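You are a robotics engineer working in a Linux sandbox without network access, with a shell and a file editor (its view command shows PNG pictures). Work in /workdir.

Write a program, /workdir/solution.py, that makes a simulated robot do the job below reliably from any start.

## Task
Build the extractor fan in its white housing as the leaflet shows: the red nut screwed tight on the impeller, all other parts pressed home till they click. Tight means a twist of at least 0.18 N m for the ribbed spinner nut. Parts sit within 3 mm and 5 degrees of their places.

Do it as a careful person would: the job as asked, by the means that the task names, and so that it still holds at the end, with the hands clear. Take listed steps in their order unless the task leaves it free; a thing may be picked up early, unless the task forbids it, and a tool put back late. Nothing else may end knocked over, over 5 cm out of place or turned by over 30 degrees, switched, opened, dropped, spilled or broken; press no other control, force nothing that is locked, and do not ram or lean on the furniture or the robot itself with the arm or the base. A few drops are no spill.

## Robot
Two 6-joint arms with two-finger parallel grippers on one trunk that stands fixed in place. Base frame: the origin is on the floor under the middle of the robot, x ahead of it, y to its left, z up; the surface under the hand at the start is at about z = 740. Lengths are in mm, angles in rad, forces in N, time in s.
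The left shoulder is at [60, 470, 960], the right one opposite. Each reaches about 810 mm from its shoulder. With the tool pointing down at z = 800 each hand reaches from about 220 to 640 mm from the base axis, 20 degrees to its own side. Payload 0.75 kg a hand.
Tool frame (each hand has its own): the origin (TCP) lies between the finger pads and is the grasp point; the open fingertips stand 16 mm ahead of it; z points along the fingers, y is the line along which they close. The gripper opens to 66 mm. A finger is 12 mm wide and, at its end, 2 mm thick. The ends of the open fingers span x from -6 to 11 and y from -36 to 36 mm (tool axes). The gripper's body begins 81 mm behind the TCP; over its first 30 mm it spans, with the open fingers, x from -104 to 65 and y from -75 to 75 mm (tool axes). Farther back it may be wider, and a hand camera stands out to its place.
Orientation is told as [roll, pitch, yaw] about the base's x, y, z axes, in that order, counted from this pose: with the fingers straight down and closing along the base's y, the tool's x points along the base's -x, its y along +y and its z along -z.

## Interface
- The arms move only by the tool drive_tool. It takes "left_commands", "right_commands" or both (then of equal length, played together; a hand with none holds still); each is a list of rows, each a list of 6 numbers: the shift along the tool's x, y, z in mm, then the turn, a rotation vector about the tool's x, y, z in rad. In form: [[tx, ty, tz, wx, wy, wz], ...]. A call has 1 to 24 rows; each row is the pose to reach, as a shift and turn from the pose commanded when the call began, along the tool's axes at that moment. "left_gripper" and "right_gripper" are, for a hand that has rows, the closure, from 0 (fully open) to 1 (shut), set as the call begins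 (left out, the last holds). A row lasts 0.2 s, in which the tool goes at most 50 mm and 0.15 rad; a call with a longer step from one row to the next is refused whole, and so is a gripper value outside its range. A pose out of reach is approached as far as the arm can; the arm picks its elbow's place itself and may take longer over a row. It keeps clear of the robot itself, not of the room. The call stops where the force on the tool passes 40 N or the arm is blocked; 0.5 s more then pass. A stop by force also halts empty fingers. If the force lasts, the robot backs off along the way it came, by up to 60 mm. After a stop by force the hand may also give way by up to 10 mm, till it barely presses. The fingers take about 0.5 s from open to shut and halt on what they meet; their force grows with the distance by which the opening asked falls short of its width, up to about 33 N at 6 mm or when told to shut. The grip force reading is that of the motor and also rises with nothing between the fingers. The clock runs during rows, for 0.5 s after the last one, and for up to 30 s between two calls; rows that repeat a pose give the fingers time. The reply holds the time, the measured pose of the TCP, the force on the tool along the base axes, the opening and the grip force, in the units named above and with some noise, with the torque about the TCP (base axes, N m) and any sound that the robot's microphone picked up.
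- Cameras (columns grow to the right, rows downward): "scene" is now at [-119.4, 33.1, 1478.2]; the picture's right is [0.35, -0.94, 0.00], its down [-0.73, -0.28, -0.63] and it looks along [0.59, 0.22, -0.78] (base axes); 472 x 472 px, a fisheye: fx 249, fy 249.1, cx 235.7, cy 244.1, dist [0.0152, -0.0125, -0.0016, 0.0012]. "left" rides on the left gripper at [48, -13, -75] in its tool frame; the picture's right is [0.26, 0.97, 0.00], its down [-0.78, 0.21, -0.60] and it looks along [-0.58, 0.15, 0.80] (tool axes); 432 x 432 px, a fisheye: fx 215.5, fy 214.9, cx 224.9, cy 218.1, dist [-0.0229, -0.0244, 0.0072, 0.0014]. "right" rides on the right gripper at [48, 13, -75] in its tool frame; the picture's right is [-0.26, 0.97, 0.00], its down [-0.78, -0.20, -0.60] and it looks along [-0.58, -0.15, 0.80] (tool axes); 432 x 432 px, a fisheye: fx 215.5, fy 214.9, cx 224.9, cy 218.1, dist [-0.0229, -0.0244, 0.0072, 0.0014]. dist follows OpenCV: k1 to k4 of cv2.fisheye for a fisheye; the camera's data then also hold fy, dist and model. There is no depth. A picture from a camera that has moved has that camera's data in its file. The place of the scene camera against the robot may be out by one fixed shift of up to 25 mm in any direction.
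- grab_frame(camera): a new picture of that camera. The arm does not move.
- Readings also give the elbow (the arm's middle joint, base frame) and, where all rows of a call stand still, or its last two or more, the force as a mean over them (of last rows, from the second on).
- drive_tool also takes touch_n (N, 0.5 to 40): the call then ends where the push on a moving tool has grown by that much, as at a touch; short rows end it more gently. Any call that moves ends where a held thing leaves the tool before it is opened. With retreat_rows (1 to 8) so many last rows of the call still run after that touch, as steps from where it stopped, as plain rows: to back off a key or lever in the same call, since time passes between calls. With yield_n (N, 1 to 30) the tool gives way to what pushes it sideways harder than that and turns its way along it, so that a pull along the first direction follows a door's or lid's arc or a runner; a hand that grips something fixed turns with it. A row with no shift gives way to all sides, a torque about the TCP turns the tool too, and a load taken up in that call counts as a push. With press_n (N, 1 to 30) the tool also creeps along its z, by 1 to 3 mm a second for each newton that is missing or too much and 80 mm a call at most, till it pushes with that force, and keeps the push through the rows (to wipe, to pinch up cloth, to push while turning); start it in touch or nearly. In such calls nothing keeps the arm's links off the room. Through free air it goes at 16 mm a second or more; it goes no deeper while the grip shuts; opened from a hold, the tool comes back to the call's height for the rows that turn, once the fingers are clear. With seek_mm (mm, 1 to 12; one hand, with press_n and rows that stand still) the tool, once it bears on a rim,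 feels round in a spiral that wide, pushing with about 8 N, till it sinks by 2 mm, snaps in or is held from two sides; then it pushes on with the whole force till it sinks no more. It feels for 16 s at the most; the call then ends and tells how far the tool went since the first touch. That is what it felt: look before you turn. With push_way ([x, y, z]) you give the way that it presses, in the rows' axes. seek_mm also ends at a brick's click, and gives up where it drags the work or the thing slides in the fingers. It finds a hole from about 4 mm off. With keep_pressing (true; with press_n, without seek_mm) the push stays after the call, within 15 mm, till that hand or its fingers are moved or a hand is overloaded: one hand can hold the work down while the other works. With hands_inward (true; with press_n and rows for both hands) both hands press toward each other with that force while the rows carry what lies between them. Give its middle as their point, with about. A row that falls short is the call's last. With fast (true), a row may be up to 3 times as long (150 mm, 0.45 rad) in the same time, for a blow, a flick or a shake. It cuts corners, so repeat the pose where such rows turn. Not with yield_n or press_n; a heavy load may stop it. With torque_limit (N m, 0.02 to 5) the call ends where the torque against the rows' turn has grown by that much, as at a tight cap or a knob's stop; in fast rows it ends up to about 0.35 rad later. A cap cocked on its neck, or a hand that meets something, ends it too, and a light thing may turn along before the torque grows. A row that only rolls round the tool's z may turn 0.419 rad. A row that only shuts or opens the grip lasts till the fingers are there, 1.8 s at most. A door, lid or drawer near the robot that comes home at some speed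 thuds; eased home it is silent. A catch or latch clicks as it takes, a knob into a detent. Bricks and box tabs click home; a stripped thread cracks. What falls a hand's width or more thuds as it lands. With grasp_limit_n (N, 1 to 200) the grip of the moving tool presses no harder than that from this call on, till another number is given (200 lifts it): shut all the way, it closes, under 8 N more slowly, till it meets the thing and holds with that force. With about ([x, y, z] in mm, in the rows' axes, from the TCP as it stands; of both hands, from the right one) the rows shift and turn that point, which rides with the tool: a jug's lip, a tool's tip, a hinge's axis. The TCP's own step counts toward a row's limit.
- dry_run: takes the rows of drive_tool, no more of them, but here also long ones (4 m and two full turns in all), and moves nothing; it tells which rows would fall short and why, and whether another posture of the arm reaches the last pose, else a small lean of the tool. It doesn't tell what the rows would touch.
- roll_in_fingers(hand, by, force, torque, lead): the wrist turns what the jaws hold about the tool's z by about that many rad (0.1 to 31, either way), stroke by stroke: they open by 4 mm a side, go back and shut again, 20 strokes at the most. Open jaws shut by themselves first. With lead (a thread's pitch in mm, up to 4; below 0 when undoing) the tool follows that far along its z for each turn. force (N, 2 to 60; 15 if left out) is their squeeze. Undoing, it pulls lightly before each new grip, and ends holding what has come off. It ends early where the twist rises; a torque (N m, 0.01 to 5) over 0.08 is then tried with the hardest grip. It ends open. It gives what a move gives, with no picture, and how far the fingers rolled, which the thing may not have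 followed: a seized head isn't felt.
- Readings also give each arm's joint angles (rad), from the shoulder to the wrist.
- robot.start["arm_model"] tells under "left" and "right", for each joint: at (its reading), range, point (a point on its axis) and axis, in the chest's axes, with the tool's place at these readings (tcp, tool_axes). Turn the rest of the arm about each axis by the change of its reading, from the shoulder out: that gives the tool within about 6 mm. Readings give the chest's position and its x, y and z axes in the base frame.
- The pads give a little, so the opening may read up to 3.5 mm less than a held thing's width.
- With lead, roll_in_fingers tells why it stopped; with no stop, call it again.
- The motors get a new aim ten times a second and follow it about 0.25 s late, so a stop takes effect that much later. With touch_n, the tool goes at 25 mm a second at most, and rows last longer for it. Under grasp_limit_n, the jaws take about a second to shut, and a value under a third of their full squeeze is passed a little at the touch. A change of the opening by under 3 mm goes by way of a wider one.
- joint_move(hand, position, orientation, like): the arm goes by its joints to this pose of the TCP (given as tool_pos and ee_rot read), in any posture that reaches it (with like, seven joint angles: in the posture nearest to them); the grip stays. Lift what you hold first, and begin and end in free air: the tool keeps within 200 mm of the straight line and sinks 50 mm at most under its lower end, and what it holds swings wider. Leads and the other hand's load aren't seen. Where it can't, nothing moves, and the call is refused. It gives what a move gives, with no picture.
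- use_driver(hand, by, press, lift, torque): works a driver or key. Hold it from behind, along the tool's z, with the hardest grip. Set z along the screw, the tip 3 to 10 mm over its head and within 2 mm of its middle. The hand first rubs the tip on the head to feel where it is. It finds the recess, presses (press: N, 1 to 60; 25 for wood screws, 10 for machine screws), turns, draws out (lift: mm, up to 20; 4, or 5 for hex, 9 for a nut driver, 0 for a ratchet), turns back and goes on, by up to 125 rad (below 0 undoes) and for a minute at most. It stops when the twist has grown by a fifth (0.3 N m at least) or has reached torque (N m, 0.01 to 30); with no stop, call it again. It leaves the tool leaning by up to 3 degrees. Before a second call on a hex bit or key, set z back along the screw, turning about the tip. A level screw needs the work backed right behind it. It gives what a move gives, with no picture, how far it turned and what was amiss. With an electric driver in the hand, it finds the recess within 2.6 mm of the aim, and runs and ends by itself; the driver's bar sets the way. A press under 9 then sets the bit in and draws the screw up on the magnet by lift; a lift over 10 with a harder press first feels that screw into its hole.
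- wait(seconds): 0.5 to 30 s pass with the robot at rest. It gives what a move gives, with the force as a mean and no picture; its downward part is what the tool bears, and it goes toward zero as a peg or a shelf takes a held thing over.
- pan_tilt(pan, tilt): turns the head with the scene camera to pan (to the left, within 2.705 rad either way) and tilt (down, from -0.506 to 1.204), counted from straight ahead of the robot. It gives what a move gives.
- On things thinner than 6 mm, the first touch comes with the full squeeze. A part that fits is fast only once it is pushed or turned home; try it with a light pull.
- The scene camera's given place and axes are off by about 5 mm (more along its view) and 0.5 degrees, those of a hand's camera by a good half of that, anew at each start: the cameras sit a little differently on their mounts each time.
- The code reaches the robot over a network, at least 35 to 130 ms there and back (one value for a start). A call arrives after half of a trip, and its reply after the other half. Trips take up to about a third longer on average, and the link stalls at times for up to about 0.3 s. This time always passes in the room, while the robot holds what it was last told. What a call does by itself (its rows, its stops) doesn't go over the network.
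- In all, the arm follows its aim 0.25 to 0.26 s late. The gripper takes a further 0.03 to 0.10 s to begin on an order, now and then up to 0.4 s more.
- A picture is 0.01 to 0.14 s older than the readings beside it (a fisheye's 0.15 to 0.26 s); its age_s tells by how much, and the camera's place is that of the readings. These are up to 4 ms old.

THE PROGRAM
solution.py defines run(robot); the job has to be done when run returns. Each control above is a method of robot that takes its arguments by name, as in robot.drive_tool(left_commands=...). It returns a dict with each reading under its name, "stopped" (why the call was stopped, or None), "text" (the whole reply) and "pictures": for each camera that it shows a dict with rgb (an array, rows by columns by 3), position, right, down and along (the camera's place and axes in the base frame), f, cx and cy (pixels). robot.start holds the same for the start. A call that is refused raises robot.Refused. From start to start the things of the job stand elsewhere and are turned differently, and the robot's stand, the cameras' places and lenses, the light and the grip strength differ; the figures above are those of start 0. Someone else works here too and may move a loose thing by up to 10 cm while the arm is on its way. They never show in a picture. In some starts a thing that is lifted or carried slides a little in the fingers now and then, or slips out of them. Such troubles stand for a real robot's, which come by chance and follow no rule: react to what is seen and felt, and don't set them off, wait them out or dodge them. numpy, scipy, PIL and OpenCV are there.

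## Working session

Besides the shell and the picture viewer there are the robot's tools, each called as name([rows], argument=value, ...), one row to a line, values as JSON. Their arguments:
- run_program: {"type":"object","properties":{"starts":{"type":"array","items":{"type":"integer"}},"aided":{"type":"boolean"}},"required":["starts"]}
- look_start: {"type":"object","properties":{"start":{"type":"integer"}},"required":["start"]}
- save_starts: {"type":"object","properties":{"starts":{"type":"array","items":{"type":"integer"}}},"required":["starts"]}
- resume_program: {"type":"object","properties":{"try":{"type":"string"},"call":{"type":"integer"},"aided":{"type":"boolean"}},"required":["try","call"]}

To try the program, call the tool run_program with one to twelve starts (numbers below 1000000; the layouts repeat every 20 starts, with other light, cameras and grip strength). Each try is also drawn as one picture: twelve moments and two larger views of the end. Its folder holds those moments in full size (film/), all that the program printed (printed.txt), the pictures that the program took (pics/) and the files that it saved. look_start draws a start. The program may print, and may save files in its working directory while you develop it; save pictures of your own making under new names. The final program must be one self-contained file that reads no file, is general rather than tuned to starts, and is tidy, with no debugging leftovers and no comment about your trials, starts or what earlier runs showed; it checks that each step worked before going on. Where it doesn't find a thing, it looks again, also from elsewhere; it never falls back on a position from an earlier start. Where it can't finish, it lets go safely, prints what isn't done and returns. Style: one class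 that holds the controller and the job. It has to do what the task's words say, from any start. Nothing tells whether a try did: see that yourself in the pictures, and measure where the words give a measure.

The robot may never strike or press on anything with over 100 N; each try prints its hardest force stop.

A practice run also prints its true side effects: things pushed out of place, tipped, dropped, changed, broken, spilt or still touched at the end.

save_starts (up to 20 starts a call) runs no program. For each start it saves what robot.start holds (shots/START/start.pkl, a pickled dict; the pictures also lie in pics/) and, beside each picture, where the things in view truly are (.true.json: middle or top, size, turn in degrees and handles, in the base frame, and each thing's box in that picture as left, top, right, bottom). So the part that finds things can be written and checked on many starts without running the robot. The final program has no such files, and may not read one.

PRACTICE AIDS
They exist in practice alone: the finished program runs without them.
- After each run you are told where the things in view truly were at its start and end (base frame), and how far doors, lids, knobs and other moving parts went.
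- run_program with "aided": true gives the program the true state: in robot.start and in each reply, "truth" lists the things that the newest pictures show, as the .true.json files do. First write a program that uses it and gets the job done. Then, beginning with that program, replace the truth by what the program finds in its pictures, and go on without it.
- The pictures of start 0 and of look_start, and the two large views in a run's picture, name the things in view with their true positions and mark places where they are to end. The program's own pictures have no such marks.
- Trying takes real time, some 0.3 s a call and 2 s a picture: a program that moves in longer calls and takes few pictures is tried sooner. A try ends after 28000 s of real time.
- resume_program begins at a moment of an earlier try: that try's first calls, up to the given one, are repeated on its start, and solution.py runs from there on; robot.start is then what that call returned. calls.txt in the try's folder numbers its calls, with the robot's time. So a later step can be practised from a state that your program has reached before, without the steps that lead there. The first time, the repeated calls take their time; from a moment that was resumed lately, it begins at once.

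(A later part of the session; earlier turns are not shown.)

```bash
cd /workdir && ls && ls src dev && wc -l src/*.py && cat mk.sh lg.sh st.sh
```

```text
bak
dev
lg.sh
mk.sh
pics
runs
shots
solution.py
src
st.sh
start0
v
dev:
ba.py
ba0.pkl
ba1.pkl
ba2.py
bench.py
cal.py
e1.py
e10.py
e11.py
e12.py
e13.py
e14.py
e15.py
e16.py
e2.py
e3.py
e4.py
e5.py
e6.py
e7.py
e8.py
e9.py
ed.py
geo.py
hooks.py
kin.py
lib.py
lib0.py
names.py
rd.py
replay.py
sheet.py
t1.py
t10.py
t11.py
t12.py
t13.py
t14.py
t15.py
t16.py
t17.py
t18.py
t19.py
t2.py
t20.py
t21.py
t22.py
t23.py
t24.py
t25.py
t26.py
t27.py
t28.py
t29.py
t3.py
t30.py
t31.py
t4.py
t5.py
t6.py
t7.py
t8.py
t9.py
tab.py
tr.py
vh.py
vis.py
x.py
zoom.py

src:
a_geometry.py
b_vision.py
c_models.py
d_control.py
e_seeing.py
f_handling.py
g_job.py
h_slats.py
i_build.py
  197 src/a_geometry.py
  275 src/b_vision.py
  207 src/c_models.py
  240 src/d_control.py
  205 src/e_seeing.py
  283 src/f_handling.py
  124 src/g_job.py
   58 src/h_slats.py
   61 src/i_build.py
 1650 total
#!/bin/bash
# mk.sh experiment [run checkpoint]
cd /workdir; cat src/[a-y]_*.py dev/hooks.py dev/$1.py > solution.py
if [ -n "$2" ]; then f=$(ls -d runs/$2* | head -1)/ck_$3.pkl; echo "_RESUME='$(base64 -w0 $f)'" >> solution.py; python3 -c "import pickle;print('$f call',pickle.load(open('$f','rb'))[0])"; else echo "_RESUME=None" >> solution.py; fi
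python3 -c "import ast;ast.parse(open('solution.py').read())"
#!/bin/bash
grep -v -E "housing (left|right)|picture|calibrated| go |align|watch${2:+|$2}" $(ls -d /workdir/runs/$1* | head -1)/log.txt | cut -d' ' -f2- | tr -s ' ' | cut -c1-190
#!/bin/bash
for d in /workdir/runs/$1*; do echo "$(basename $d): $(grep -E "RESULT|Error|stopped in|heard: .*(pop|thud|crack)|Setback" $d/log.txt | grep -v 'torque grew' | sed -E 's/^[0-9.]+ //; s/ RESULT / /; s/ slat//; s/\(the readings.*//; s/; the comm.*//' | tr -s ' ' | cut -c1-200 | tr '\n' ';')"; done
```

```bash
cd /workdir && cat src/a_geometry.py src/c_models.py
```

```text
"""Builds the extractor fan: motor, impeller, nut, three modules, cover, five slats.

Lengths are in mm, angles in rad unless a name says degrees; poses are 4 x 4 matrices in the base frame.
"""
import re
from contextlib import suppress
from functools import lru_cache
from itertools import product
from types import SimpleNamespace as Record

import cv2
import numpy as np
from scipy.spatial.transform import Rotation

# ---------------------------------------------------------------- geometry


def rotation(vector):
    return cv2.Rodrigues(np.asarray(vector, float))[0]


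def rot_x(angle):
    c, s = np.cos(angle), np.sin(angle)
    return np.array([[1, 0, 0], [0, c, -s], [0, s, c]])


def rot_y(angle):
    c, s = np.cos(angle), np.sin(angle)
    return np.array([[c, 0, s], [0, 1, 0], [-s, 0, c]])


def rot_z(angle):
    c, s = np.cos(angle), np.sin(angle)
    return np.array([[c, -s, 0], [s, c, 0], [0, 0, 1]])


def pose(axes=None, place=(0, 0, 0)):
    T = np.eye(4)
    if axes is not None:
        T[:3, :3] = axes
    T[:3, 3] = place
    return T


def shift(x=0., y=0., z=0.):
    return pose(None, (x, y, z))


def inverse(T):
    return pose(T[:3, :3].T, -T[:3, :3].T @ T[:3, 3])


def apply(T, points):
    return np.asarray(points, float) @ T[:3, :3].T + T[:3, 3]


def from_twist(twist):
    return pose(rotation(twist[3:]), twist[:3])


def to_twist(T):
    return np.r_[T[:3, 3], Rotation.from_matrix(T[:3, :3]).as_rotvec()]


def turned(T, axes, point):
    """Pose T after the rotation `axes` (base frame) about `point`."""
    return pose(axes, point - axes @ point) @ T


def tipped(T, sway, pitch, height=0.):
    """Pose T with its top tipped toward its -x and its -y end dipped (degrees), about a point at `height` in it."""
    return T @ shift(z=height) @ pose(rot_x(np.radians(pitch)) @ rot_y(-np.radians(sway))) @ shift(z=-height)


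def between(A, B, part):
    turn = to_twist(inverse(A) @ B)[3:]
    return pose(A[:3, :3] @ rotation(turn * part), A[:3, 3] + (B[:3, 3] - A[:3, 3]) * part)


def yaw_of(T):
    return np.arctan2(T[1, 0] - T[0, 1], T[0, 0] + T[1, 1])


def tilt_of(T):
    return np.arccos(np.clip(T[2, 2], -1, 1))


def wrap(angle, period=2 * np.pi):
    return (angle + period / 2) % period - period / 2


def steps(start, end, longest):
    return np.linspace(start, end, int(abs(end - start) / longest) + 2)[1:]


def norm(vectors):
    return np.linalg.norm(vectors, axis=-1)


def unit(vectors):
    return vectors / np.maximum(norm(vectors), 1e-12)[..., None]


# ---------------------------------------------------------------- the arms

HANDS = ('left', 'right')
OTHER = {'left': 'right', 'right': 'left'}
SIDE = {'left': 1, 'right': -1}
SHOULDER = {'left': np.array([60., 470, 960]), 'right': np.array([60., -470, 960])}
UPPER_ARM, FOREARM, HAND = np.array([59.55, 0, 300]), 300., 199.74
LOWEST = np.array([-3., -1.8, .25, -3., -1.8, -3.])
HIGHEST = np.array([3., 1.2217, 3.05, 3., 2.19, 3.])
STIFFNESS = np.array([43., 265, 227, 78, 37, 10.4])                  # N m per rad
SAG = np.radians([0, .03, 0, -.2, .1, 0])                            # unread yield per N m of weight
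DOWN = np.diag([-1., 1, -1])
FLANGE = rot_y(np.pi / 2)
MOUNT = {'left': pose(rotation([-.5442, -.4187, 1.2644]), [48.2, -12.8, -74.4]),
         'right': pose(rotation([-.4484, -.5826, 1.7598]), [48.2, 12.6, -75.9])}
OPENING = 66.
TIP = np.array([10., 0, 15.5])                                       # lowest corner of a leaning finger


def leaning(heading, lean, sway=0.):
    """Tool axes (degrees): fingers lean toward `heading`, close across it, and sway about it."""
    heading, lean, sway = np.radians([heading, lean, sway])
    return rot_z(heading) @ rot_x(sway) @ rot_y(-lean) @ DOWN


def chain(hand, q):
    """Tool pose, joint axes and points on them, for waist, shoulder, elbow and three wrist angles."""
    waist = rot_z(q[0])
    upper = waist @ rot_y(q[1])
    fore = upper @ rot_y(q[2] - np.pi / 2)
    rolled = fore @ rot_x(q[3])
    bent = rolled @ rot_y(q[4])
    elbow = SHOULDER[hand] + upper @ UPPER_ARM
    wrist = elbow + FOREARM * fore[:, 0]
    axes = np.array([waist[:, 2], waist[:, 1], waist[:, 1], fore[:, 0], rolled[:, 1], bent[:, 0]])
    points = np.array([SHOULDER[hand]] * 2 + [elbow] + [wrist] * 3)
    return pose(bent @ rot_x(q[5]) @ FLANGE, wrist + HAND * bent[:, 0]), axes, points


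def forward(hand, q):
    return chain(hand, q)[0]


def jacobian(hand, q):
    T, axes, points = chain(hand, q)
    return np.vstack([np.cross(axes, T[:3, 3] - points).T, axes.T])


def solve(hand, T, near=None, spare=1e-6):
    """Joint angles for a tool pose, elbow up, the wrist as `near` has it and `spare` mm or more short of full reach."""
    wrist = T[:3, 3] - HAND * T[:3, 2] - SHOULDER[hand]
    upper = norm(UPPER_ARM)
    span = np.clip(norm(wrist), 20, upper + FOREARM - spare)
    rise = np.arctan2(wrist[2], np.hypot(wrist[0], wrist[1]))
    at_shoulder = np.arccos((upper ** 2 + span ** 2 - FOREARM ** 2) / (2 * upper * span))
    at_wrist = np.arccos((FOREARM ** 2 + span ** 2 - upper ** 2) / (2 * FOREARM * span))
    waist = np.arctan2(wrist[1], wrist[0])
    shoulder = np.arctan2(UPPER_ARM[2], UPPER_ARM[0]) - rise - at_shoulder
    M = (rot_z(waist) @ rot_y(at_wrist - rise)).T @ T[:3, :3] @ FLANGE.T
    q = np.array([waist, shoulder, np.pi / 2 - rise + at_wrist - shoulder,
                  np.arctan2(M[1, 0], -M[2, 0]), np.arccos(np.clip(M[0, 0], -1, 1)), np.arctan2(M[0, 1], M[0, 2])])
    if near is None:
        return q
    options = [near + wrap(option - near) for option in (q, q * [1, 1, 1, 1, -1, 1] + [0, 0, 0, np.pi, 0, np.pi])]
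    return min(options, key=lambda option: norm(option - near))


def weight_torque(hand, q):
    """What the arm's own weight puts on each joint, in N m."""
    T, axes, points = chain(hand, q)
    masses = ((1., points[1] + .65 * (points[2] - points[1]), 2), (.9, points[2] + .55 * (points[3] - points[2]), 3),
              (.85, apply(T, [-15, 0, -110]), 6))
    torque = np.zeros(6)
    for mass, centre, joints in masses:
        torque[:joints] += (np.cross(centre - points, [0, 0, -9.81e-3 * mass]) * axes).sum(1)[:joints]
    return torque


def slack(hand, q):
    """Middle and half width of the band in which friction lets a joint's aim lie off its angle."""
    load = weight_torque(hand, q) / STIFFNESS
    return (-load * [0, .56, .5, .6, 0, 0] - [0, .004, 0, 0, 0, 0],
            abs(load) * [0, .56, 0, 0, 0, 0] + [.003, .002, .006, .004, .006, .002])


def heading_of(tool):
    """The way, in degrees, across which the fingers close."""
    return np.degrees(np.arctan2(-tool[0, 1], tool[1, 1]))


def bearing(hand, place):
    """The way, in degrees, from a shoulder to a place."""
    return np.degrees(np.arctan2(*(place[:3] - SHOULDER[hand])[1::-1]))

# ---------------------------------------------------------------- the things

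TABLE = 740.
PLATE = 65.                                                          # top of the housing above the table
ANY, BRIGHT, DARK = np.zeros(3), np.full(3, 1 / 3), np.full(3, -1 / 3)
WHITE_ON_BLUE, DARK_ON_WHITE, WARM = np.array([1, 0, -.3]), np.array([0, 0, -1.]), np.array([.8, 0, -.8])
RED, GREEN = np.array([.8, -.4, -.4]), np.array([-.5, 1, -.5])
NOTCHES = np.arange(-2, 3) * 28.                                     # where the slats stand in their stand
SLOTS = np.arange(2, -3, -1) * 19.                                   # and where in the cover
SLATS = tuple(f'{order} slat' for order in ('first', 'second', 'third', 'fourth', 'fifth'))


def finger_bodies(width):
    shape = ((-90, -26, 24, 0, 28), (-45, -30, 30, 0, 27), (16.5, -3, 10, 0, 2.5))
    return [solid(*[(z, rectangle((x1 - x0) / 2, (y1 - y0) / 2, ((x0 + x1) / 2, side * (width + y0 + y1) / 2)))
                    for z, x0, x1, y0, y1 in shape]) for side in (1, -1)]


HAND_BODIES = [prism(rectangle(28, 76), -135, -78), prism(rectangle(22, 38, (44, 0)), -100, -71),
               prism(rectangle(40, 36, (-65, 0)), -135, -81), prism(rectangle(32, 40), -240, -135)]


def skin(bodies, spacing=10.):
    """Points along the edges of some bodies."""
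    return np.unique(np.concatenate([np.linspace(start, end, int(norm(end - start) / spacing) + 2)
                                     for body in bodies for start, end in zip(body.start, body.end)]).round(1), axis=0)


@lru_cache(None)
def hand_skin(width):
    return np.concatenate([skin(finger_bodies(width), 5.), skin(HAND_BODIES)])


def distance(body, T, points):
    """The least distance from points to a convex body at pose T; a little short beside its edges."""
    local = apply(inverse(T), points)
    low, high = body.corners.min(0), body.corners.max(0)
    boxed = np.maximum(low - local, local - high).max(1)
    near = boxed < max(boxed.min(), 0) + 25
    return np.maximum((local[near] @ body.normal.T - body.offset).max(1), boxed[near]).min()


def clearance(points, obstacles):
    """How far points stay from the obstacles and the table, to which they may come a little nearer."""
    return min([points[:, 2].min() - TABLE + 6] + [distance(body, T, points) for body, T in obstacles])


def ring(radius, height, corners=10):
    return np.c_[circle(radius, corners=corners), np.full(corners, height)]


def grid(xs, ys, height):
    return np.array([[x, y, height] for x in xs for y in ys], float)


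def frame(half_x, half_y, height):
    """Corners and middles of the sides of a level rectangle."""
    return np.delete(grid((-half_x, 0, half_x), (-half_y, 0, half_y), height), 4, 0)


def turns(count, period):
    return [pose(rot_z(period * k / count)) for k in range(count)]


def plain_model(body, colour, marks, period, knobs=(), knob_colour=ANY):
    """A convex part of one colour, with `knobs` on it; `period` is the turn after which it looks the same, 0 if round."""
    def edges(eye):
        return [(*silhouette(body, eye), colour)] + [(*silhouette(knob, eye), knob_colour) for knob in knobs]
    return Record(edges=edges, bodies=[body, *knobs], hull=body, marks=marks, period=period,
                  starts=turns(12, period) if period else [np.eye(4)])


def block(half_x, half_y, height):
    """A box with a bevel round its foot."""
    outline = rectangle(half_x, half_y)
    return solid((0, rectangle(half_x - 1.4, half_y - 1.4)), (1.4, outline), (height, outline))


def housing_model():
    sockets = [prism(circle(12.2, (0, 72.2)), 0, 6.7), prism(rectangle(23.45, 11.4, (0, -72.2)), 0, 6.7),
               prism(rectangle(12.3, 17.35, (-72.1, 0)), 0, 6.9)]
    plate = prism(rectangle(93.1, 93.1), -2.8, 0)

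    def edges(eye):
        return ([(*silhouette(socket, eye), DARK_ON_WHITE) for socket in sockets]
                + [(*silhouette(plate, eye), WHITE_ON_BLUE), (*loop(circle(50.4, corners=72), 0), DARK)])
    posts = [prism(rectangle(8, 8, centre), 0, 13) for centre in rectangle(82, 82)]
    return Record(edges=edges, bodies=sockets, hull=prism(rectangle(93.1, 93.1), -PLATE, 0), posts=posts)


def motor_model():
    can = turned_body((0, 21), (29, 21), (30, 20))
    boss = turned_body((30, 9), (36.3, 9), (37, 8.3))
    shaft = turned_body((37, 4), (71, 4), (72, 3))

    def edges(eye):
        band = [(*loop(circle(21.1), height)[:2], np.tile([0, 0, way], (32, 1)), DARK_ON_WHITE)
                for height, way in ((14.9, -1), (22.7, 1))]
        return band + [(*silhouette(can, eye), ANY), (*silhouette(boss, eye), DARK), (*silhouette(shaft, eye), ANY)]
    return Record(edges=edges, bodies=[can, boss, shaft], hull=turned_body((0, 21), (30, 21), (72, 4)), period=0,
                  starts=[np.eye(4)],
                  marks=[('grey', ring(15, 30)), ('dark', ring(7, 34)), ('table', ring(38, 20))])


def impeller_model():
    hub, neck = turned_body((0, 18), (15.5, 18)), turned_body((15.5, 13.6), (25.3, 13.6), (26, 12.9))
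    strip = rectangle(14.7, .5, (32.8, 0))
    blades = [solid(*[(height, strip @ rot_z(angle + lag)[:2, :2].T) for height, lag in ((2.8, -.63), (15.6, 0))])
              for angle in np.arange(7) * 2 * np.pi / 7]

    def edges(eye):
        return ([(*silhouette(body, eye), ANY) for body in blades + [neck]]
                + [(*loop(circle(17.8), 15.3), ANY), (*loop(circle(4.3), 26), DARK)])
    return Record(edges=edges, bodies=blades + [hub, neck], hull=turned_body((0, 48), (16, 48), (26, 14)),
                  period=2 * np.pi / 7, starts=turns(4, 2 * np.pi / 7),
                  marks=[('grey', ring(10, 26)), ('grey', ring(32, 9, 16)), ('table', ring(58, 8))])


def cover_model():
    shell = prism(rectangle(93.1, 93.1), 0, 42)
    teeth = [prism(rectangle(6.5, 3.8, (x, y)), 28, 42) for x in SLOTS[1:] + 9.5 for y in (-60.5, 60.5)]

    def edges(eye):
        start, end, outward = loop(rectangle(56.7, 56.8), 42)
        near = ((start - eye) * outward).sum(1) < 0
        gaps = [loop(rectangle(3, 3.3, (x, y)), 42) for x in SLOTS for y in (-60.5, 60.5)]
        return [(*silhouette(shell, eye), WHITE_ON_BLUE), (start[near], end[near], -outward[near], BRIGHT),
                (*(np.concatenate([gap[k][::2] for gap in gaps]) for k in range(3)), DARK)]
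    return Record(edges=edges, bodies=[], hull=shell, period=np.pi, teeth=teeth, starts=turns(2, np.pi),
                  marks=[('white', np.r_[frame(66, 70, 42), frame(84, 84, 42)]), ('table', frame(116, 116, 30)),
                         ('table', frame(20, 20, 42))])


def slat_model():
    body = solid(*[(height, rectangle(2.5 - bevel, 63.5 - bevel)) for height, bevel in ((0, 1), (1, 0), (19, 0), (20, 1))])

    def edges(eye):
        outline = silhouette(body, eye)
        ends = [column[abs(outline[0] - outline[1])[:, 1] < 2] for column in outline]
        return [(*outline, ANY), (*ends, ANY), (*ends, ANY)]
    return Record(edges=edges, bodies=[body], hull=prism(rectangle(2.5, 63.5), 0, 20), period=np.pi)


@lru_cache(None)
def stand_model(notches):
    """The stand with slats in the given notches."""
    base = prism(rectangle(70, 50), 0, 10)
    cuts = np.r_[-70, (NOTCHES[:, None] + [-3.3, 3.3]).ravel(), 70].reshape(-1, 2)
    blocks = [prism(rectangle((end - start) / 2, 5, ((start + end) / 2, y)), 10, 17)
              for start, end in cuts for y in (-45, 45)]
    slats = [prism(rectangle(2.5, 63.5, (NOTCHES[k], 0)), 10, 29.5) for k in notches]

    def edges(eye):
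        return ([(*silhouette(base, eye), WARM)] + [(*silhouette(block, eye), ANY) for block in blocks]
                + [(*loop(rectangle(2.4, 63.4, (NOTCHES[k], 0)), 29.5), BRIGHT) for k in notches])
    return Record(edges=edges, bodies=slats + blocks, hull=prism(rectangle(70, 64), 0, 30), period=np.pi,
                  starts=[shift(x) for x in (0, -28, -14, 14, 28)],
                  marks=[('warm', grid((-66, -42, -14, 14, 42, 66), (-42, 0, 42), 12)),
                         ('table', np.r_[grid((-84, 84), (-40, 0, 40), 12), grid((-42, -14, 14, 42), (-66, 66), 12)])])


HOUSING = housing_model()
MODELS = {
    'motor': motor_model(),
    'impeller': impeller_model(),
    'nut': plain_model(turned_body((0, 11.8), (1.1, 12.9), (10.4, 12.9), (15.8, 7.9)), RED,
                       [('red', ring(8, 11)), ('table', ring(26, 9))], 0),
    'capacitor': plain_model(turned_body((0, 9), (23.7, 9), (25, 8)), WARM,
                             [('warm', np.r_[ring(4, 4, 4), ring(4, 11, 4)]), ('table', ring(24, 13))], 0),
    'timer': plain_model(block(20, 8, 23), GREEN,
                         [('green', grid((-16, -9, 9, 16), (-4, 4), 20)), ('table', frame(32, 20, 15))], np.pi,
                         [prism(circle(4.45, corners=16), 23, 25.2)], -GREEN),
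    'switch': plain_model(block(8.9, 14, 22), DARK,
                          [('dark', grid((-5, 5), (-10, 0, 10), 12)), ('table', frame(21, 26, 12))], np.pi,
                          [prism(circle(2.45, (0, y), 12), 22, 24) for y in (-8, 8)], WARM),
    'cover': cover_model(),
    'stand': stand_model((0, 1, 2, 3, 4)),
    **dict.fromkeys(SLATS, slat_model())}


def convincing(name, found):
    """Whether a fit shows a thing. Grey blades have faint edges; long straight edges also match when far out."""
    needed = {'impeller': .25, 'cover': .46, 'stand': .52, **dict.fromkeys(SLATS, .42)}.get(name, .33)
    return found.share > needed and found.count > 10


def job(hand, across, corner, leans, seat, hover, rim, limit, button):
    """How a part is handled.

    It is `across` wide between the jaws, which take it at one of `leans` with the fingers' lowest corner at `corner`
    (ahead, left, above its foot). It is measured `hover` above its `seat` on the housing, first meets that `rim` above
    it, is pushed with up to `limit` N while held, and after that is pressed at its `button`.
    """
    return Record(hand=hand, across=across, corner=np.array(corner, float), leans=leans, seat=seat, hover=hover,
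                  rim=rim, limit=limit, button=button, play=16 if across > 6 else 10)


JOBS = {
    'motor': job('left', 8, (3, 0, 48), (42, 46), (0, 0, -55), 62, 13, 13, (0, 0, 72)),
    'impeller': job('left', 27.2, (3, 0, 18), (42, 46), (0, 0, -17), 50, 35, 5, None),
    'nut': job('right', 26, (4, 0, 2.5), (46, 50), (0, 0, 9), 22, 8, 0, (0, 0, 16)),
    'capacitor': job('left', 18, (3, 0, 12), (42, 35, 48, 54), (0, 72.2, 0), 20, 7, 13, (0, 0, 25)),
    'timer': job('right', 16, (3, 0, 12), (42, 35, 46, 30, 50, 25, 54, 58, 62), (0, -72.2, 0), 20, 7, 13, (-10, 0, 23)),
    'switch': job('right', 28, (2, 0, 11.5), (42, 35, 46, 30, 50, 25, 54, 58, 62), (-72.1, 0, 0), 20, 7, 13, (0, 0, 22)),
    'cover': job('right', 36.4, (3, -74.9, 30), (40, 35, 45, 30, 25, 50, 55), (0, 0, 0), 30, 13, 8, (0, -74.9, 42)),
    **{name: job('left', 5, (0, 0, 10), (62, 58, 52, 46, 38, 30, 22), (x, 0, 29), 26, 13, 4, (0, 0, 20))
       for name, x in zip(SLATS, SLOTS)}}
```

```bash
cd /workdir && cat src/d_control.py
```

```text
class Setback(Exception):
    """A step went wrong in a way that a fresh attempt may mend."""


class FanBuilder:
    """Calibrates and drives the two soft arms, finds the parts and puts the fan together."""

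    def __init__(self, robot):
        self.robot = robot
        self.catches = 0
        self.setbacks = 0
        self.cracked = False
        self.stop = ''
        self.arms = {hand: Record(offset=np.zeros(6), mount=MOUNT[hand], trim=np.zeros((2, 6)), q=None, aim=None,
                                  part=None, held=None, gripped=0., unsure=True) for hand in HANDS}
        self.housing = shift(575, 0, TABLE + PLATE)
        self.sightings = []
        self.places = {}
        self.stock = (0, 1, 2, 3, 4)
        self.seated = []
        self.done = []
        self.take_reading(robot.start)
        for arm in self.arms.values():
            arm.aim = arm.q.copy()

    # ------------------------------------------------------------ readings and true poses

    def call(self, control, **arguments):
        """Uses one of the robot's controls, and notes where the arms are and how many catches were heard to take."""
        reply = getattr(self.robot, control)(**arguments)
        for line in reply['text'].splitlines():
            if line.startswith('heard'):
                self.catches += len(re.findall('snap|click', line)) - line.count('pop')
                self.cracked |= 'crack' in line
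        if control != 'grab_frame':
            self.take_reading(reply)
        return reply

    def take_reading(self, reply):
        self.reply = reply
        for hand, arm in self.arms.items():
            axes = Rotation.from_euler('xyz', reply[hand + '_ee_rot']).as_matrix() @ DOWN
            coarse = np.delete(reply[hand + '_joint angles'], 2) * [-SIDE[hand], 1, 1, -SIDE[hand], 1, -SIDE[hand]]
            arm.q = solve(hand, pose(axes, reply[hand + '_tool_pos']), coarse)
            arm.width = reply[hand + '_grip_width']

    def true_angles(self, hand, q, offset=None):
        return q + (self.arms[hand].offset if offset is None else offset) + SAG * weight_torque(hand, q)

    def tool(self, hand):
        """Where the tool truly is."""
        return forward(hand, self.true_angles(hand, self.arms[hand].q))

    def motor_angles(self, hand, T, near=None):
        """The readings at which the tool truly has pose T, or comes nearest to it with the elbow still bent."""
        true = solve(hand, T, near)
        q = true - self.arms[hand].offset - SAG * weight_torque(hand, true)
        return q if q[2] > .41 else solve(hand, forward(hand, q), q, spare=3.5)

    def reachable(self, hand, T, bend=.25, elbow=.45):
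        """Whether a pose lies well within the joints' ranges, with elbow and wrist far enough from straight."""
        q, spare = self.motor_angles(hand, T), np.array([.07, .015, .07, .07, .07, .07])
        return bool((q > LOWEST + spare).all() and (q < HIGHEST - spare).all()
                    and q[2] > elbow and q[4] > bend and abs(q[3]) < 2.4)

    def obstacles(self, ignore=()):
        """The convex bodies on the table, each with its pose."""
        found = [(MODELS[name].hull, T) for name, T in self.places.items() if name not in ignore]
        if 'housing' not in ignore:
            found += [(body, self.housing) for body in [HOUSING.hull] + HOUSING.posts + HOUSING.bodies]
        return found

    def hand_bodies(self, hand):
        tool = self.tool(hand)
        return [(body, tool) for body in finger_bodies(self.arms[hand].width) + HAND_BODIES]

    def hand_and_load(self, hand):
        arm = self.arms[hand]
        return self.hand_bodies(hand) + ([(MODELS[arm.part].hull, self.tool(hand) @ arm.held)] if arm.part else [])

    def room(self, T, width, obstacles):
        """How far a hand at pose T stays from the table and from the obstacles."""
        return clearance(apply(T, hand_skin(round(width))), obstacles)

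    # ------------------------------------------------------------ moving

    def send(self, hand, aims, width=None, **options):
        """Plays a list of joint aims, one a row, splitting steps that are too long. Tells whether all were played."""
        arm = self.arms[hand]
        path, waiting = [arm.aim], [np.clip(aim, LOWEST, HIGHEST) for aim in aims[::-1]]
        while waiting:
            step = to_twist(inverse(forward(hand, path[-1])) @ forward(hand, waiting[-1]))
            if norm(step[:3]) > 47 or norm(step[3:]) > .14:
                waiting.append((path[-1] + waiting[-1]) / 2)
            else:
                path.append(waiting.pop())
        if width is not None:
            options[hand + '_gripper'] = float(np.clip(1 - width / OPENING, 0, 1))
        for first in range(1, len(path), 24):
            back, part = inverse(forward(hand, arm.aim)), path[first:first + 24]
            options[hand + '_commands'] = [to_twist(back @ forward(hand, aim)).tolist() for aim in part]
            stopped = self.stop = self.call('drive_tool', **options)['stopped'] or ''
            arm.aim = arm.q + slack(hand, arm.q)[0] if stopped else part[-1]
            arm.unsure |= bool(stopped)
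            if arm.part and width is None and arm.width < arm.gripped / 2:
                name, arm.part = arm.part, None
                self.places[name] = pose(None, [*(self.tool(hand) @ arm.held)[:2, 3], TABLE])
                raise Setback(f'the {name} slipped out of the fingers')
            if stopped:
                return False
        return True

    def reset_aim(self, hand):
        """Gives the present aim again in absolute terms, since rows only ever add to it."""
        arm = self.arms[hand]
        T = forward(hand, arm.aim)
        with suppress(self.robot.Refused):
            self.call('joint_move', hand=hand, position=T[:3, 3].tolist(),
                      orientation=Rotation.from_matrix(T[:3, :3] @ DOWN).as_euler('xyz').tolist())
            arm.unsure = False

    def follow(self, hand, path, width=None, force=None, rest=1, **options):
        """Takes the joints along a path, leading each by what its friction needs.

        With `force` the hand also bears down by so many N on what it touches.
        """
        arm = self.arms[hand]
        start, last, aims = arm.q, arm.q, []
        for q in path:
            way = np.sign(q - last) * (abs(q - last) > 2e-4)
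            middle, half = slack(hand, q)
            aims.append(q + middle + arm.trim[0] + way * (half + arm.trim[1]))
            if force:
                aims[-1] -= 1e-3 * force * jacobian(hand, q)[2] / STIFFNESS
            last = np.where(way != 0, q, last)
        done = self.send(hand, aims + aims[-1:] * rest, width, **options)
        if done and force is None:
            miss = np.clip(last - arm.q, -.01, .01) * abs(way) + .003 * way * (abs(arm.q - start) < 3e-4)
            arm.trim = np.clip(arm.trim + .12 * miss * [np.ones(6), way], -.012, .012)
        return done

    def move(self, hand, goal, speed=20., **options):
        """Straight to a true pose, at `speed` mm a row."""
        start, q = self.tool(hand), self.arms[hand].q
        gap = to_twist(inverse(start) @ goal)
        rows = int(max(norm(gap[:3]) / speed, norm(gap[3:]) / (speed * .004))) + 1
        path = []
        for k in range(rows):
            q = self.motor_angles(hand, between(start, goal, (k + 1) / rows), q)
            path.append(q)
        return self.follow(hand, path, **options)

    def correction(self, hand, goal, point, within):
        """How far `point` (tool frame) is from where the goal has it, and a change of few joints that mends it."""
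        now = self.tool(hand)
        miss = np.r_[apply(goal, point) - apply(now, point), to_twist(goal @ inverse(now))[3:]] / within
        slope = jacobian(hand, self.arms[hand].q)
        slope[:3] += np.cross(slope[3:].T, now[:3, :3] @ point).T
        slope /= within[:, None]
        free = np.ones(6, bool)
        for _ in range(6):
            change = np.zeros(6)
            change[free] = np.linalg.solve(slope[:, free].T @ slope[:, free] + 300 * np.eye(free.sum()),
                                           slope[:, free].T @ miss)
            effect = np.where(free, abs(change) * norm(slope.T), np.inf)
            if effect.min() > .5 or free.sum() == 1:
                break
            free[effect.argmin()] = False
        return miss, change * free

    def settle(self, hand, goal, across=.6, along=1.5, turn=.012, point=TIP, tries=8):
        """Creeps till `point` (tool frame) is where the goal has it, within so much across and along the vertical."""
        within = np.array([across, across, along, turn, turn, turn])
        for left in range(tries, -1, -1):
            miss, change = self.correction(hand, goal, point, within)
            if abs(miss).max() < 1 or not left or not self.follow(hand, [self.arms[hand].q + change]):
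                break
        self.note('settled', hand, tries - left, miss * within * [1, 1, 1, 57, 57, 57])
        return abs(miss).max() < 1

    def way(self, hand, start, goal, speed):
        """A path by the joints between two true poses, never lower than the straight way."""
        first, last = self.motor_angles(hand, start, self.arms[hand].q), self.motor_angles(hand, goal)
        gap = to_twist(inverse(start) @ goal)
        rows = int(max(norm(gap[:3]) / speed, max(norm(gap[3:]), abs(last - first).max()) / (speed * .0035))) + 1
        path = []
        for part in np.linspace(0, 1, rows + 1):
            q = first + (last - first) * part
            T = forward(hand, self.true_angles(hand, q))
            sunk = start[2, 3] + (goal[2, 3] - start[2, 3]) * part - T[2, 3]
            path.append(self.motor_angles(hand, shift(z=sunk) @ T, q) if sunk > .5 else q)
        return path

    def go(self, hand, goal, width=None, speed=35., first=True):
        """Up, across and down to a true pose, as low as keeps the hand and its load clear of everything.

        A hand that goes `first` has the other one, if that is empty, make way.
        """
        arm, other, start = self.arms[hand], OTHER[hand], self.tool(hand)
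        points = hand_skin(round(max(arm.width, width or 0)))
        if arm.part:
            points = np.r_[points, apply(arm.held, skin([MODELS[arm.part].hull]))]
        first = first and not self.arms[other].part
        obstacles = self.obstacles() + ([] if first else self.hand_and_load(other))
        options = []
        for level in max(start[2, 3], goal[2, 3]) + np.r_[-abs((goal - start)[2, 3]):160:15]:
            ends = [shift(z=max(level - T[2, 3], 0)) @ T for T in (start, goal)]
            path = [forward(hand, self.true_angles(hand, q)) for q in self.way(hand, *ends, 25.)]
            options.append((min(clearance(apply(T, points), obstacles) for T in path), ends, path))
            if options[-1][0] > (19 if arm.part else 14):
                break
        room, ends, path = max(options, key=lambda option: option[0] - .02 * option[1][0][2, 3])
        if first and any(distance(body, at, apply(T, points)) < 16 for body, at in self.hand_bodies(other)
                         for T in path + [goal, shift(z=-20) @ goal]):
            self.rest(other)
        self.note('go', hand, room, ends[1][2, 3] - goal[2, 3], goal)
        free = ends[0][2, 3] == start[2, 3] or self.move(hand, ends[0], rest=0)
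        free = free and self.follow(hand, self.way(hand, self.tool(hand), ends[1], speed), width)
        if free and arm.unsure:
            self.reset_aim(hand)
        if not (free and (ends[1][2, 3] == goal[2, 3] or self.move(hand, goal))):
            raise Setback(f'the {hand} arm was stopped on its way')

    def lift(self, hand, height, speed=20.):
        return self.move(hand, shift(z=height) @ self.tool(hand), speed)

    def rest(self, hand):
        """Takes a hand out of the way, to its own side."""
        goal = pose(leaning(-20 * SIDE[hand], 10), [400, 330 * SIDE[hand], 980])
        if norm((goal - self.tool(hand))[:3, 3]) > 20:
            self.go(hand, goal, None if self.arms[hand].part else OPENING, first=False)

    def set_jaws(self, hand, width, rows=3, **options):
        return self.send(hand, [self.arms[hand].aim] * rows, width, **options)

    def bear(self, hand, force=0., **options):
        """Stays in place and bears down with `force`; with none, all load is off the hand."""
        return self.follow(hand, [self.arms[hand].q], force=force, **options)
```

```bash
cd /workdir && cat src/e_seeing.py
```

```text
    # ------------------------------------------------------------ seeing and calibrating

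    def look(self, hand):
        """A picture from a hand at rest, with the camera's true pose and both hands as things that hide others."""
        arm = self.arms[hand]
        self.call('wait', seconds=.5)
        picture = make_picture(self.call('grab_frame', camera=hand)['pictures'][hand])
        picture.hand, picture.q = hand, arm.q.copy()
        picture.pose = self.tool(hand) @ arm.mount
        picture.blockers = [(body, T, 1.5) for body, T in self.hand_bodies(hand)[:2] + self.hand_bodies(OTHER[hand])]
        self.note('picture', picture)
        return picture

    def viewpoint(self, hand, target, distance, axes, below=0.):
        """The tool pose with these axes whose camera sees `target` from that far, `below` degrees under its axis."""
        camera = pose(axes) @ self.arms[hand].mount
        sight = rotation(np.radians(below) * axes[:, 1]) @ camera[:3, 2]
        return pose(axes, target - distance * sight - camera[:3, 3])

    def drawn_in(self, hand, goal):
        """A pose, shifted toward the shoulder as far as the arm needs it."""
        poses = [shift(*way * unit(SHOULDER[hand] - goal[:3, 3])[:2]) @ goal for way in range(0, 200, 5)]
        return next((T for T in poses if self.reachable(hand, T)), goal)

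    def sight_housing(self, picture, rough):
        """Fits the housing in a picture and keeps the camera's pose against it for the calibration."""
        T, loose = self.housing, np.array([30, 30, 30, .2, .2, .2])
        if rough:
            edges, pixels = slide_into_place(picture, HOUSING, T, 44, (-.1, -.05, 0, .05, .1), (.92, 1, 1.08))
            if pixels is None:
                return False
            T = pose_from_pixels(picture, edges.points, pixels, T, np.array([3, 3, 3, .006, .006, .006]))
        found = fit([picture], HOUSING, T, loose, (10, 7, 5, 3, 2, 2) if rough else (6, 4, 2.5, 2))
        self.note('housing', picture.hand, found.share, found.count)
        if found.share < .45 or found.count < 80:
            return False
        noise = np.linalg.inv(found.information + np.diag(loose ** -2)) + np.diag([.2] * 3 + [.001] * 3) ** 2
        self.sightings.append(Record(hand=picture.hand, q=picture.q, seen=inverse(picture.pose) @ found.pose,
                                     whiten=np.linalg.cholesky(np.linalg.inv(noise)).T))
        return True

    def calibrate(self):
        """Fits joint offsets, camera mounts and the housing's pose to all sightings."""
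        spread = np.r_[30, 30, 4, .05, np.tile([.03, .02, .04, .08, .08, .08, 2, 2, 2, .006, .006, .006], 2)]
        sagged = [self.true_angles(s.hand, s.q, 0.) for s in self.sightings]

        def unpack(x):
            housing = pose(rot_z(x[3]), x[:3] + [575, 0, TABLE + PLATE])
            return housing, {hand: (x[at:at + 6], MOUNT[hand] @ from_twist(x[at + 6:at + 12]))
                             for hand, at in zip(HANDS, (4, 16))}

        def errors(x):
            housing, arms = unpack(x)
            return np.array([s.whiten @ to_twist(inverse(forward(s.hand, q + arms[s.hand][0]) @ arms[s.hand][1] @ s.seen)
                                                 @ housing) for s, q in zip(self.sightings, sagged)])

        x, trust = np.zeros(len(spread)), np.ones(len(self.sightings))
        for turn in range(6):
            error = errors(x)
            slope = np.stack([(errors(x + nudge) - error) * 1e3 for nudge in np.diag(spread) * 1e-3], -1)
            if turn > 1:
                trust = 1 / np.sqrt(1 + norm(error) ** 2 / 25)
            slope = (slope * trust[:, None, None]).reshape(-1, len(x))
            pull = slope.T @ (error * trust[:, None]).ravel() + x / spread
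            x = x - spread * np.linalg.solve(slope.T @ slope + np.eye(len(x)), pull)
        self.housing, arms = unpack(x)
        for hand, arm in self.arms.items():
            arm.offset, arm.mount = arms[hand]
        self.note('calibrated', x[:4], np.degrees(x[4:10]), x[10:13], np.degrees(x[16:22]), x[22:25], norm(error))

    def learn_arms(self):
        """Looks at the housing from many sides with each hand, and calibrates on that."""
        views = ((40, 20, 0, 300), (5, 15, 10, 260), (40, 25, 0, 190), (75, 20, -10, 230), (40, 5, -25, 220),
                 (10, 30, 0, 170), (45, 35, 20, 210), (70, 10, 15, 190), (35, 10, 0, 170))
        for hand in HANDS:
            self.reset_aim(hand)
            self.rest(hand)
        for hand in HANDS:
            side = SIDE[hand]
            for number, (heading, lean, sway, distance) in enumerate(views):
                goal = self.viewpoint(hand, self.housing[:3, 3], distance, leaning(-side * heading, lean, side * sway))
                goal[2, 3] = max(goal[2, 3], TABLE + PLATE + 70)
                self.follow(hand, self.way(hand, self.tool(hand), self.drawn_in(hand, goal), 35.))
                if self.sight_housing(self.look(hand), rough=number < 5):
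                    self.calibrate()
            self.rest(hand)
            if sum(sighting.hand == hand for sighting in self.sightings) < 5:
                raise Setback(f'the {hand} camera did not find the housing')

    # ------------------------------------------------------------ finding things

    def model(self, name):
        return stand_model(self.stock) if name == 'stand' else MODELS[name]

    def hiders(self, ignore=()):
        """What may hide a part from a camera."""
        return [(body, T, 1.) for name, T in self.places.items() if name not in ignore
                for body in MODELS[name].bodies or [MODELS[name].hull]]

    def spot(self, pictures, name, places):
        """Searches these places on the table for a thing; notes where it stands, if the pictures leave no doubt."""
        model = self.model(name)
        for picture in pictures:
            if picture.classes is None:
                picture.blockers = picture.blockers + [(HOUSING.hull, self.housing, 3.)]
                picture.classes = colour_classes(picture, TABLE)
        yaws = np.arange(-6, 6) * np.pi / 12 if model.period == np.pi else [0]
        for score, T in search(pictures, model, places, yaws):
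            fits = [self.refine(pictures, name, T @ start, (8, 6, 4, 2.5, 1.5), rise=1.) for start in model.starts]
            found = max(fits, key=lambda option: option.count * option.share)
            self.note('spot', name, score, found.share, found.count, found.pose)
            if score > .2 and any(convincing(name, self.refine([picture], name, found.pose)) for picture in pictures):
                self.places[name] = found.pose
                return True
        return False

    def refine(self, pictures, name, T, reaches=(5, 3, 2, 1.5), rise=2.):
        """Fits a part that stands on the table."""
        model = self.model(name)
        spread = np.array([6, 6, rise, 1e-6, 1e-6, .3 if model.period else 1e-6])
        prior = pose(T[:3, :3], np.r_[T[:2, 3], TABLE])
        return fit(pictures, model, T, spread, reaches, self.hiders([name]), prior)

    def survey(self, hand, names):
        """Looks over one side of the table from above."""
        side, pictures = SIDE[hand], []
        for place, heading, lean in (((400, 300, 1000), 10, -10), ((470, 380, 980), 10, 0), ((400, 250, 1000), 50, -10)):
            self.go(hand, pose(leaning(-side * heading, lean), np.multiply(place, [1, side, 1])), OPENING)
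            pictures.append(self.look(hand))
        for name in names:
            self.spot(pictures, name, grid(np.arange(240, 880, 4.), np.arange(-100, 580, 4.) * side, TABLE))

    def look_around(self, name):
        """Looks from above for a thing about where it was last seen. Tells whether it was found."""
        place, pictures = self.places.pop(name)[:3, 3], []
        hand = min(HANDS, key=lambda option: norm(place - SHOULDER[option]) + 1e3 * bool(self.arms[option].part))
        around = np.arange(-135, 136, 3.)
        for turn in (-15, 20):
            axes = leaning(bearing(hand, place) + turn, 5)
            self.go(hand, self.drawn_in(hand, self.viewpoint(hand, place, 300 if name == 'cover' else 240, axes, 16)),
                    OPENING)
            pictures.append(self.look(hand))
        return self.spot(pictures, name, grid(place[0] + around, place[1] + around, TABLE))

    def locate(self, name):
        """Finds a loose thing: near where it was, or else anywhere on the table."""
        if name in self.places and self.look_around(name):
            return
        for hand in HANDS[::1 if name in ('motor', 'impeller', 'stand') else -1]:
            self.survey(hand, [name])
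            if name in self.places:
                return
        raise Setback(f'the {name} was not found')

    def align(self, picture, blockers):
        """Corrects a picture's camera pose by what it shows of the housing, or of the cover on it."""
        model = MODELS['cover'] if 'cover' in self.seated else HOUSING
        found = fit([picture], model, self.housing, np.array([1, 1, 1, .004, .004, .004]), (5, 3, 2, 1.5), blockers)
        self.note('align', picture.hand, found.share, found.count, to_twist(inverse(self.housing) @ found.pose) * [1, 1, 1, 57, 57, 57])
        if found.count > 40:
            picture.pose = self.housing @ inverse(found.pose) @ picture.pose

    def watch(self, hand, target, busy):
        """Brings a hand to where its camera sees `target`, clear of the other hand at the poses `busy`."""
        worker = self.arms[OTHER[hand]]
        others = [(body, T) for T in busy for body in finger_bodies(OPENING) + HAND_BODIES] + self.obstacles()
        others += [(MODELS[worker.part].hull, T @ worker.held) for T in busy if worker.part]
        views = product((170, 200, 230, 270), np.roll((60, 75, 45, 90, 30), -2 * self.setbacks), (37, 45, 30, 20))
        for distance, heading, lean in views:
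            goal = self.viewpoint(hand, target, distance, leaning(-SIDE[hand] * heading, lean), 12)
            if self.reachable(hand, goal) and self.room(goal, OPENING, others) > 22:
                self.note('watch', hand, distance, heading, lean)
                self.go(hand, goal, OPENING, first=False)
                return self.bear(hand)
        self.rest(hand)

    def measure(self, name, T, cameras, spread, others=()):
        """Fits a part near pose T, or one of the `others`, in new pictures, as seen against the housing; or None."""
        model = MODELS[name]
        pictures = [self.look(camera) for camera in cameras]
        hiders = self.hiders([name, 'cover'])
        for picture in pictures:
            self.align(picture, [(model.hull, T, 2.)] + hiders)
        if 'cover' in self.seated:
            hiders += [(tooth, self.housing, 0.) for tooth in MODELS['cover'].teeth]
        spread = np.array(spread) * [1, 1, 1, 1, 1, model.period > 0]
        fits = [fit(pictures, model, guess, spread, (8, 5, 3, 2, 1.5), hiders) for guess in (T, *others)]
        found = max(fits, key=lambda option: option.count * option.share * (1.3 if option is fits[0] else 1))
        self.note('measure', name, found.share, found.count, to_twist(inverse(T) @ found.pose) * [1, 1, 1, 57, 57, 57],
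                  inverse(self.housing) @ found.pose, [int(f.count * f.share) for f in fits])
        return found.pose if convincing(name, found) else None

    def measure_held(self, hand, cameras=HANDS):
        """Finds how a part sits in the fingers, in which it may have slid or turned."""
        arm = self.arms[hand]
        self.bear(hand)
        tool = self.tool(hand)
        slat = arm.part in SLATS
        slides = [tool @ pose(rot_y(angle), TIP - rot_y(angle) @ TIP) @ arm.held for angle in (-.12, .12)]
        slides += [tool @ arm.held @ shift(y=y) for y in (-12, -6, 6, 12) if slat] + [shift(z=-6) @ tool @ arm.held]
        spread = [1, 4, 3, .06, .003, .006] if slat else [4, 4, 4, .06, .06, .06]
        found = self.measure(arm.part, tool @ arm.held, cameras, spread, slides)
        if found is not None:
            arm.held = inverse(self.tool(hand)) @ found
        return found is not None
```

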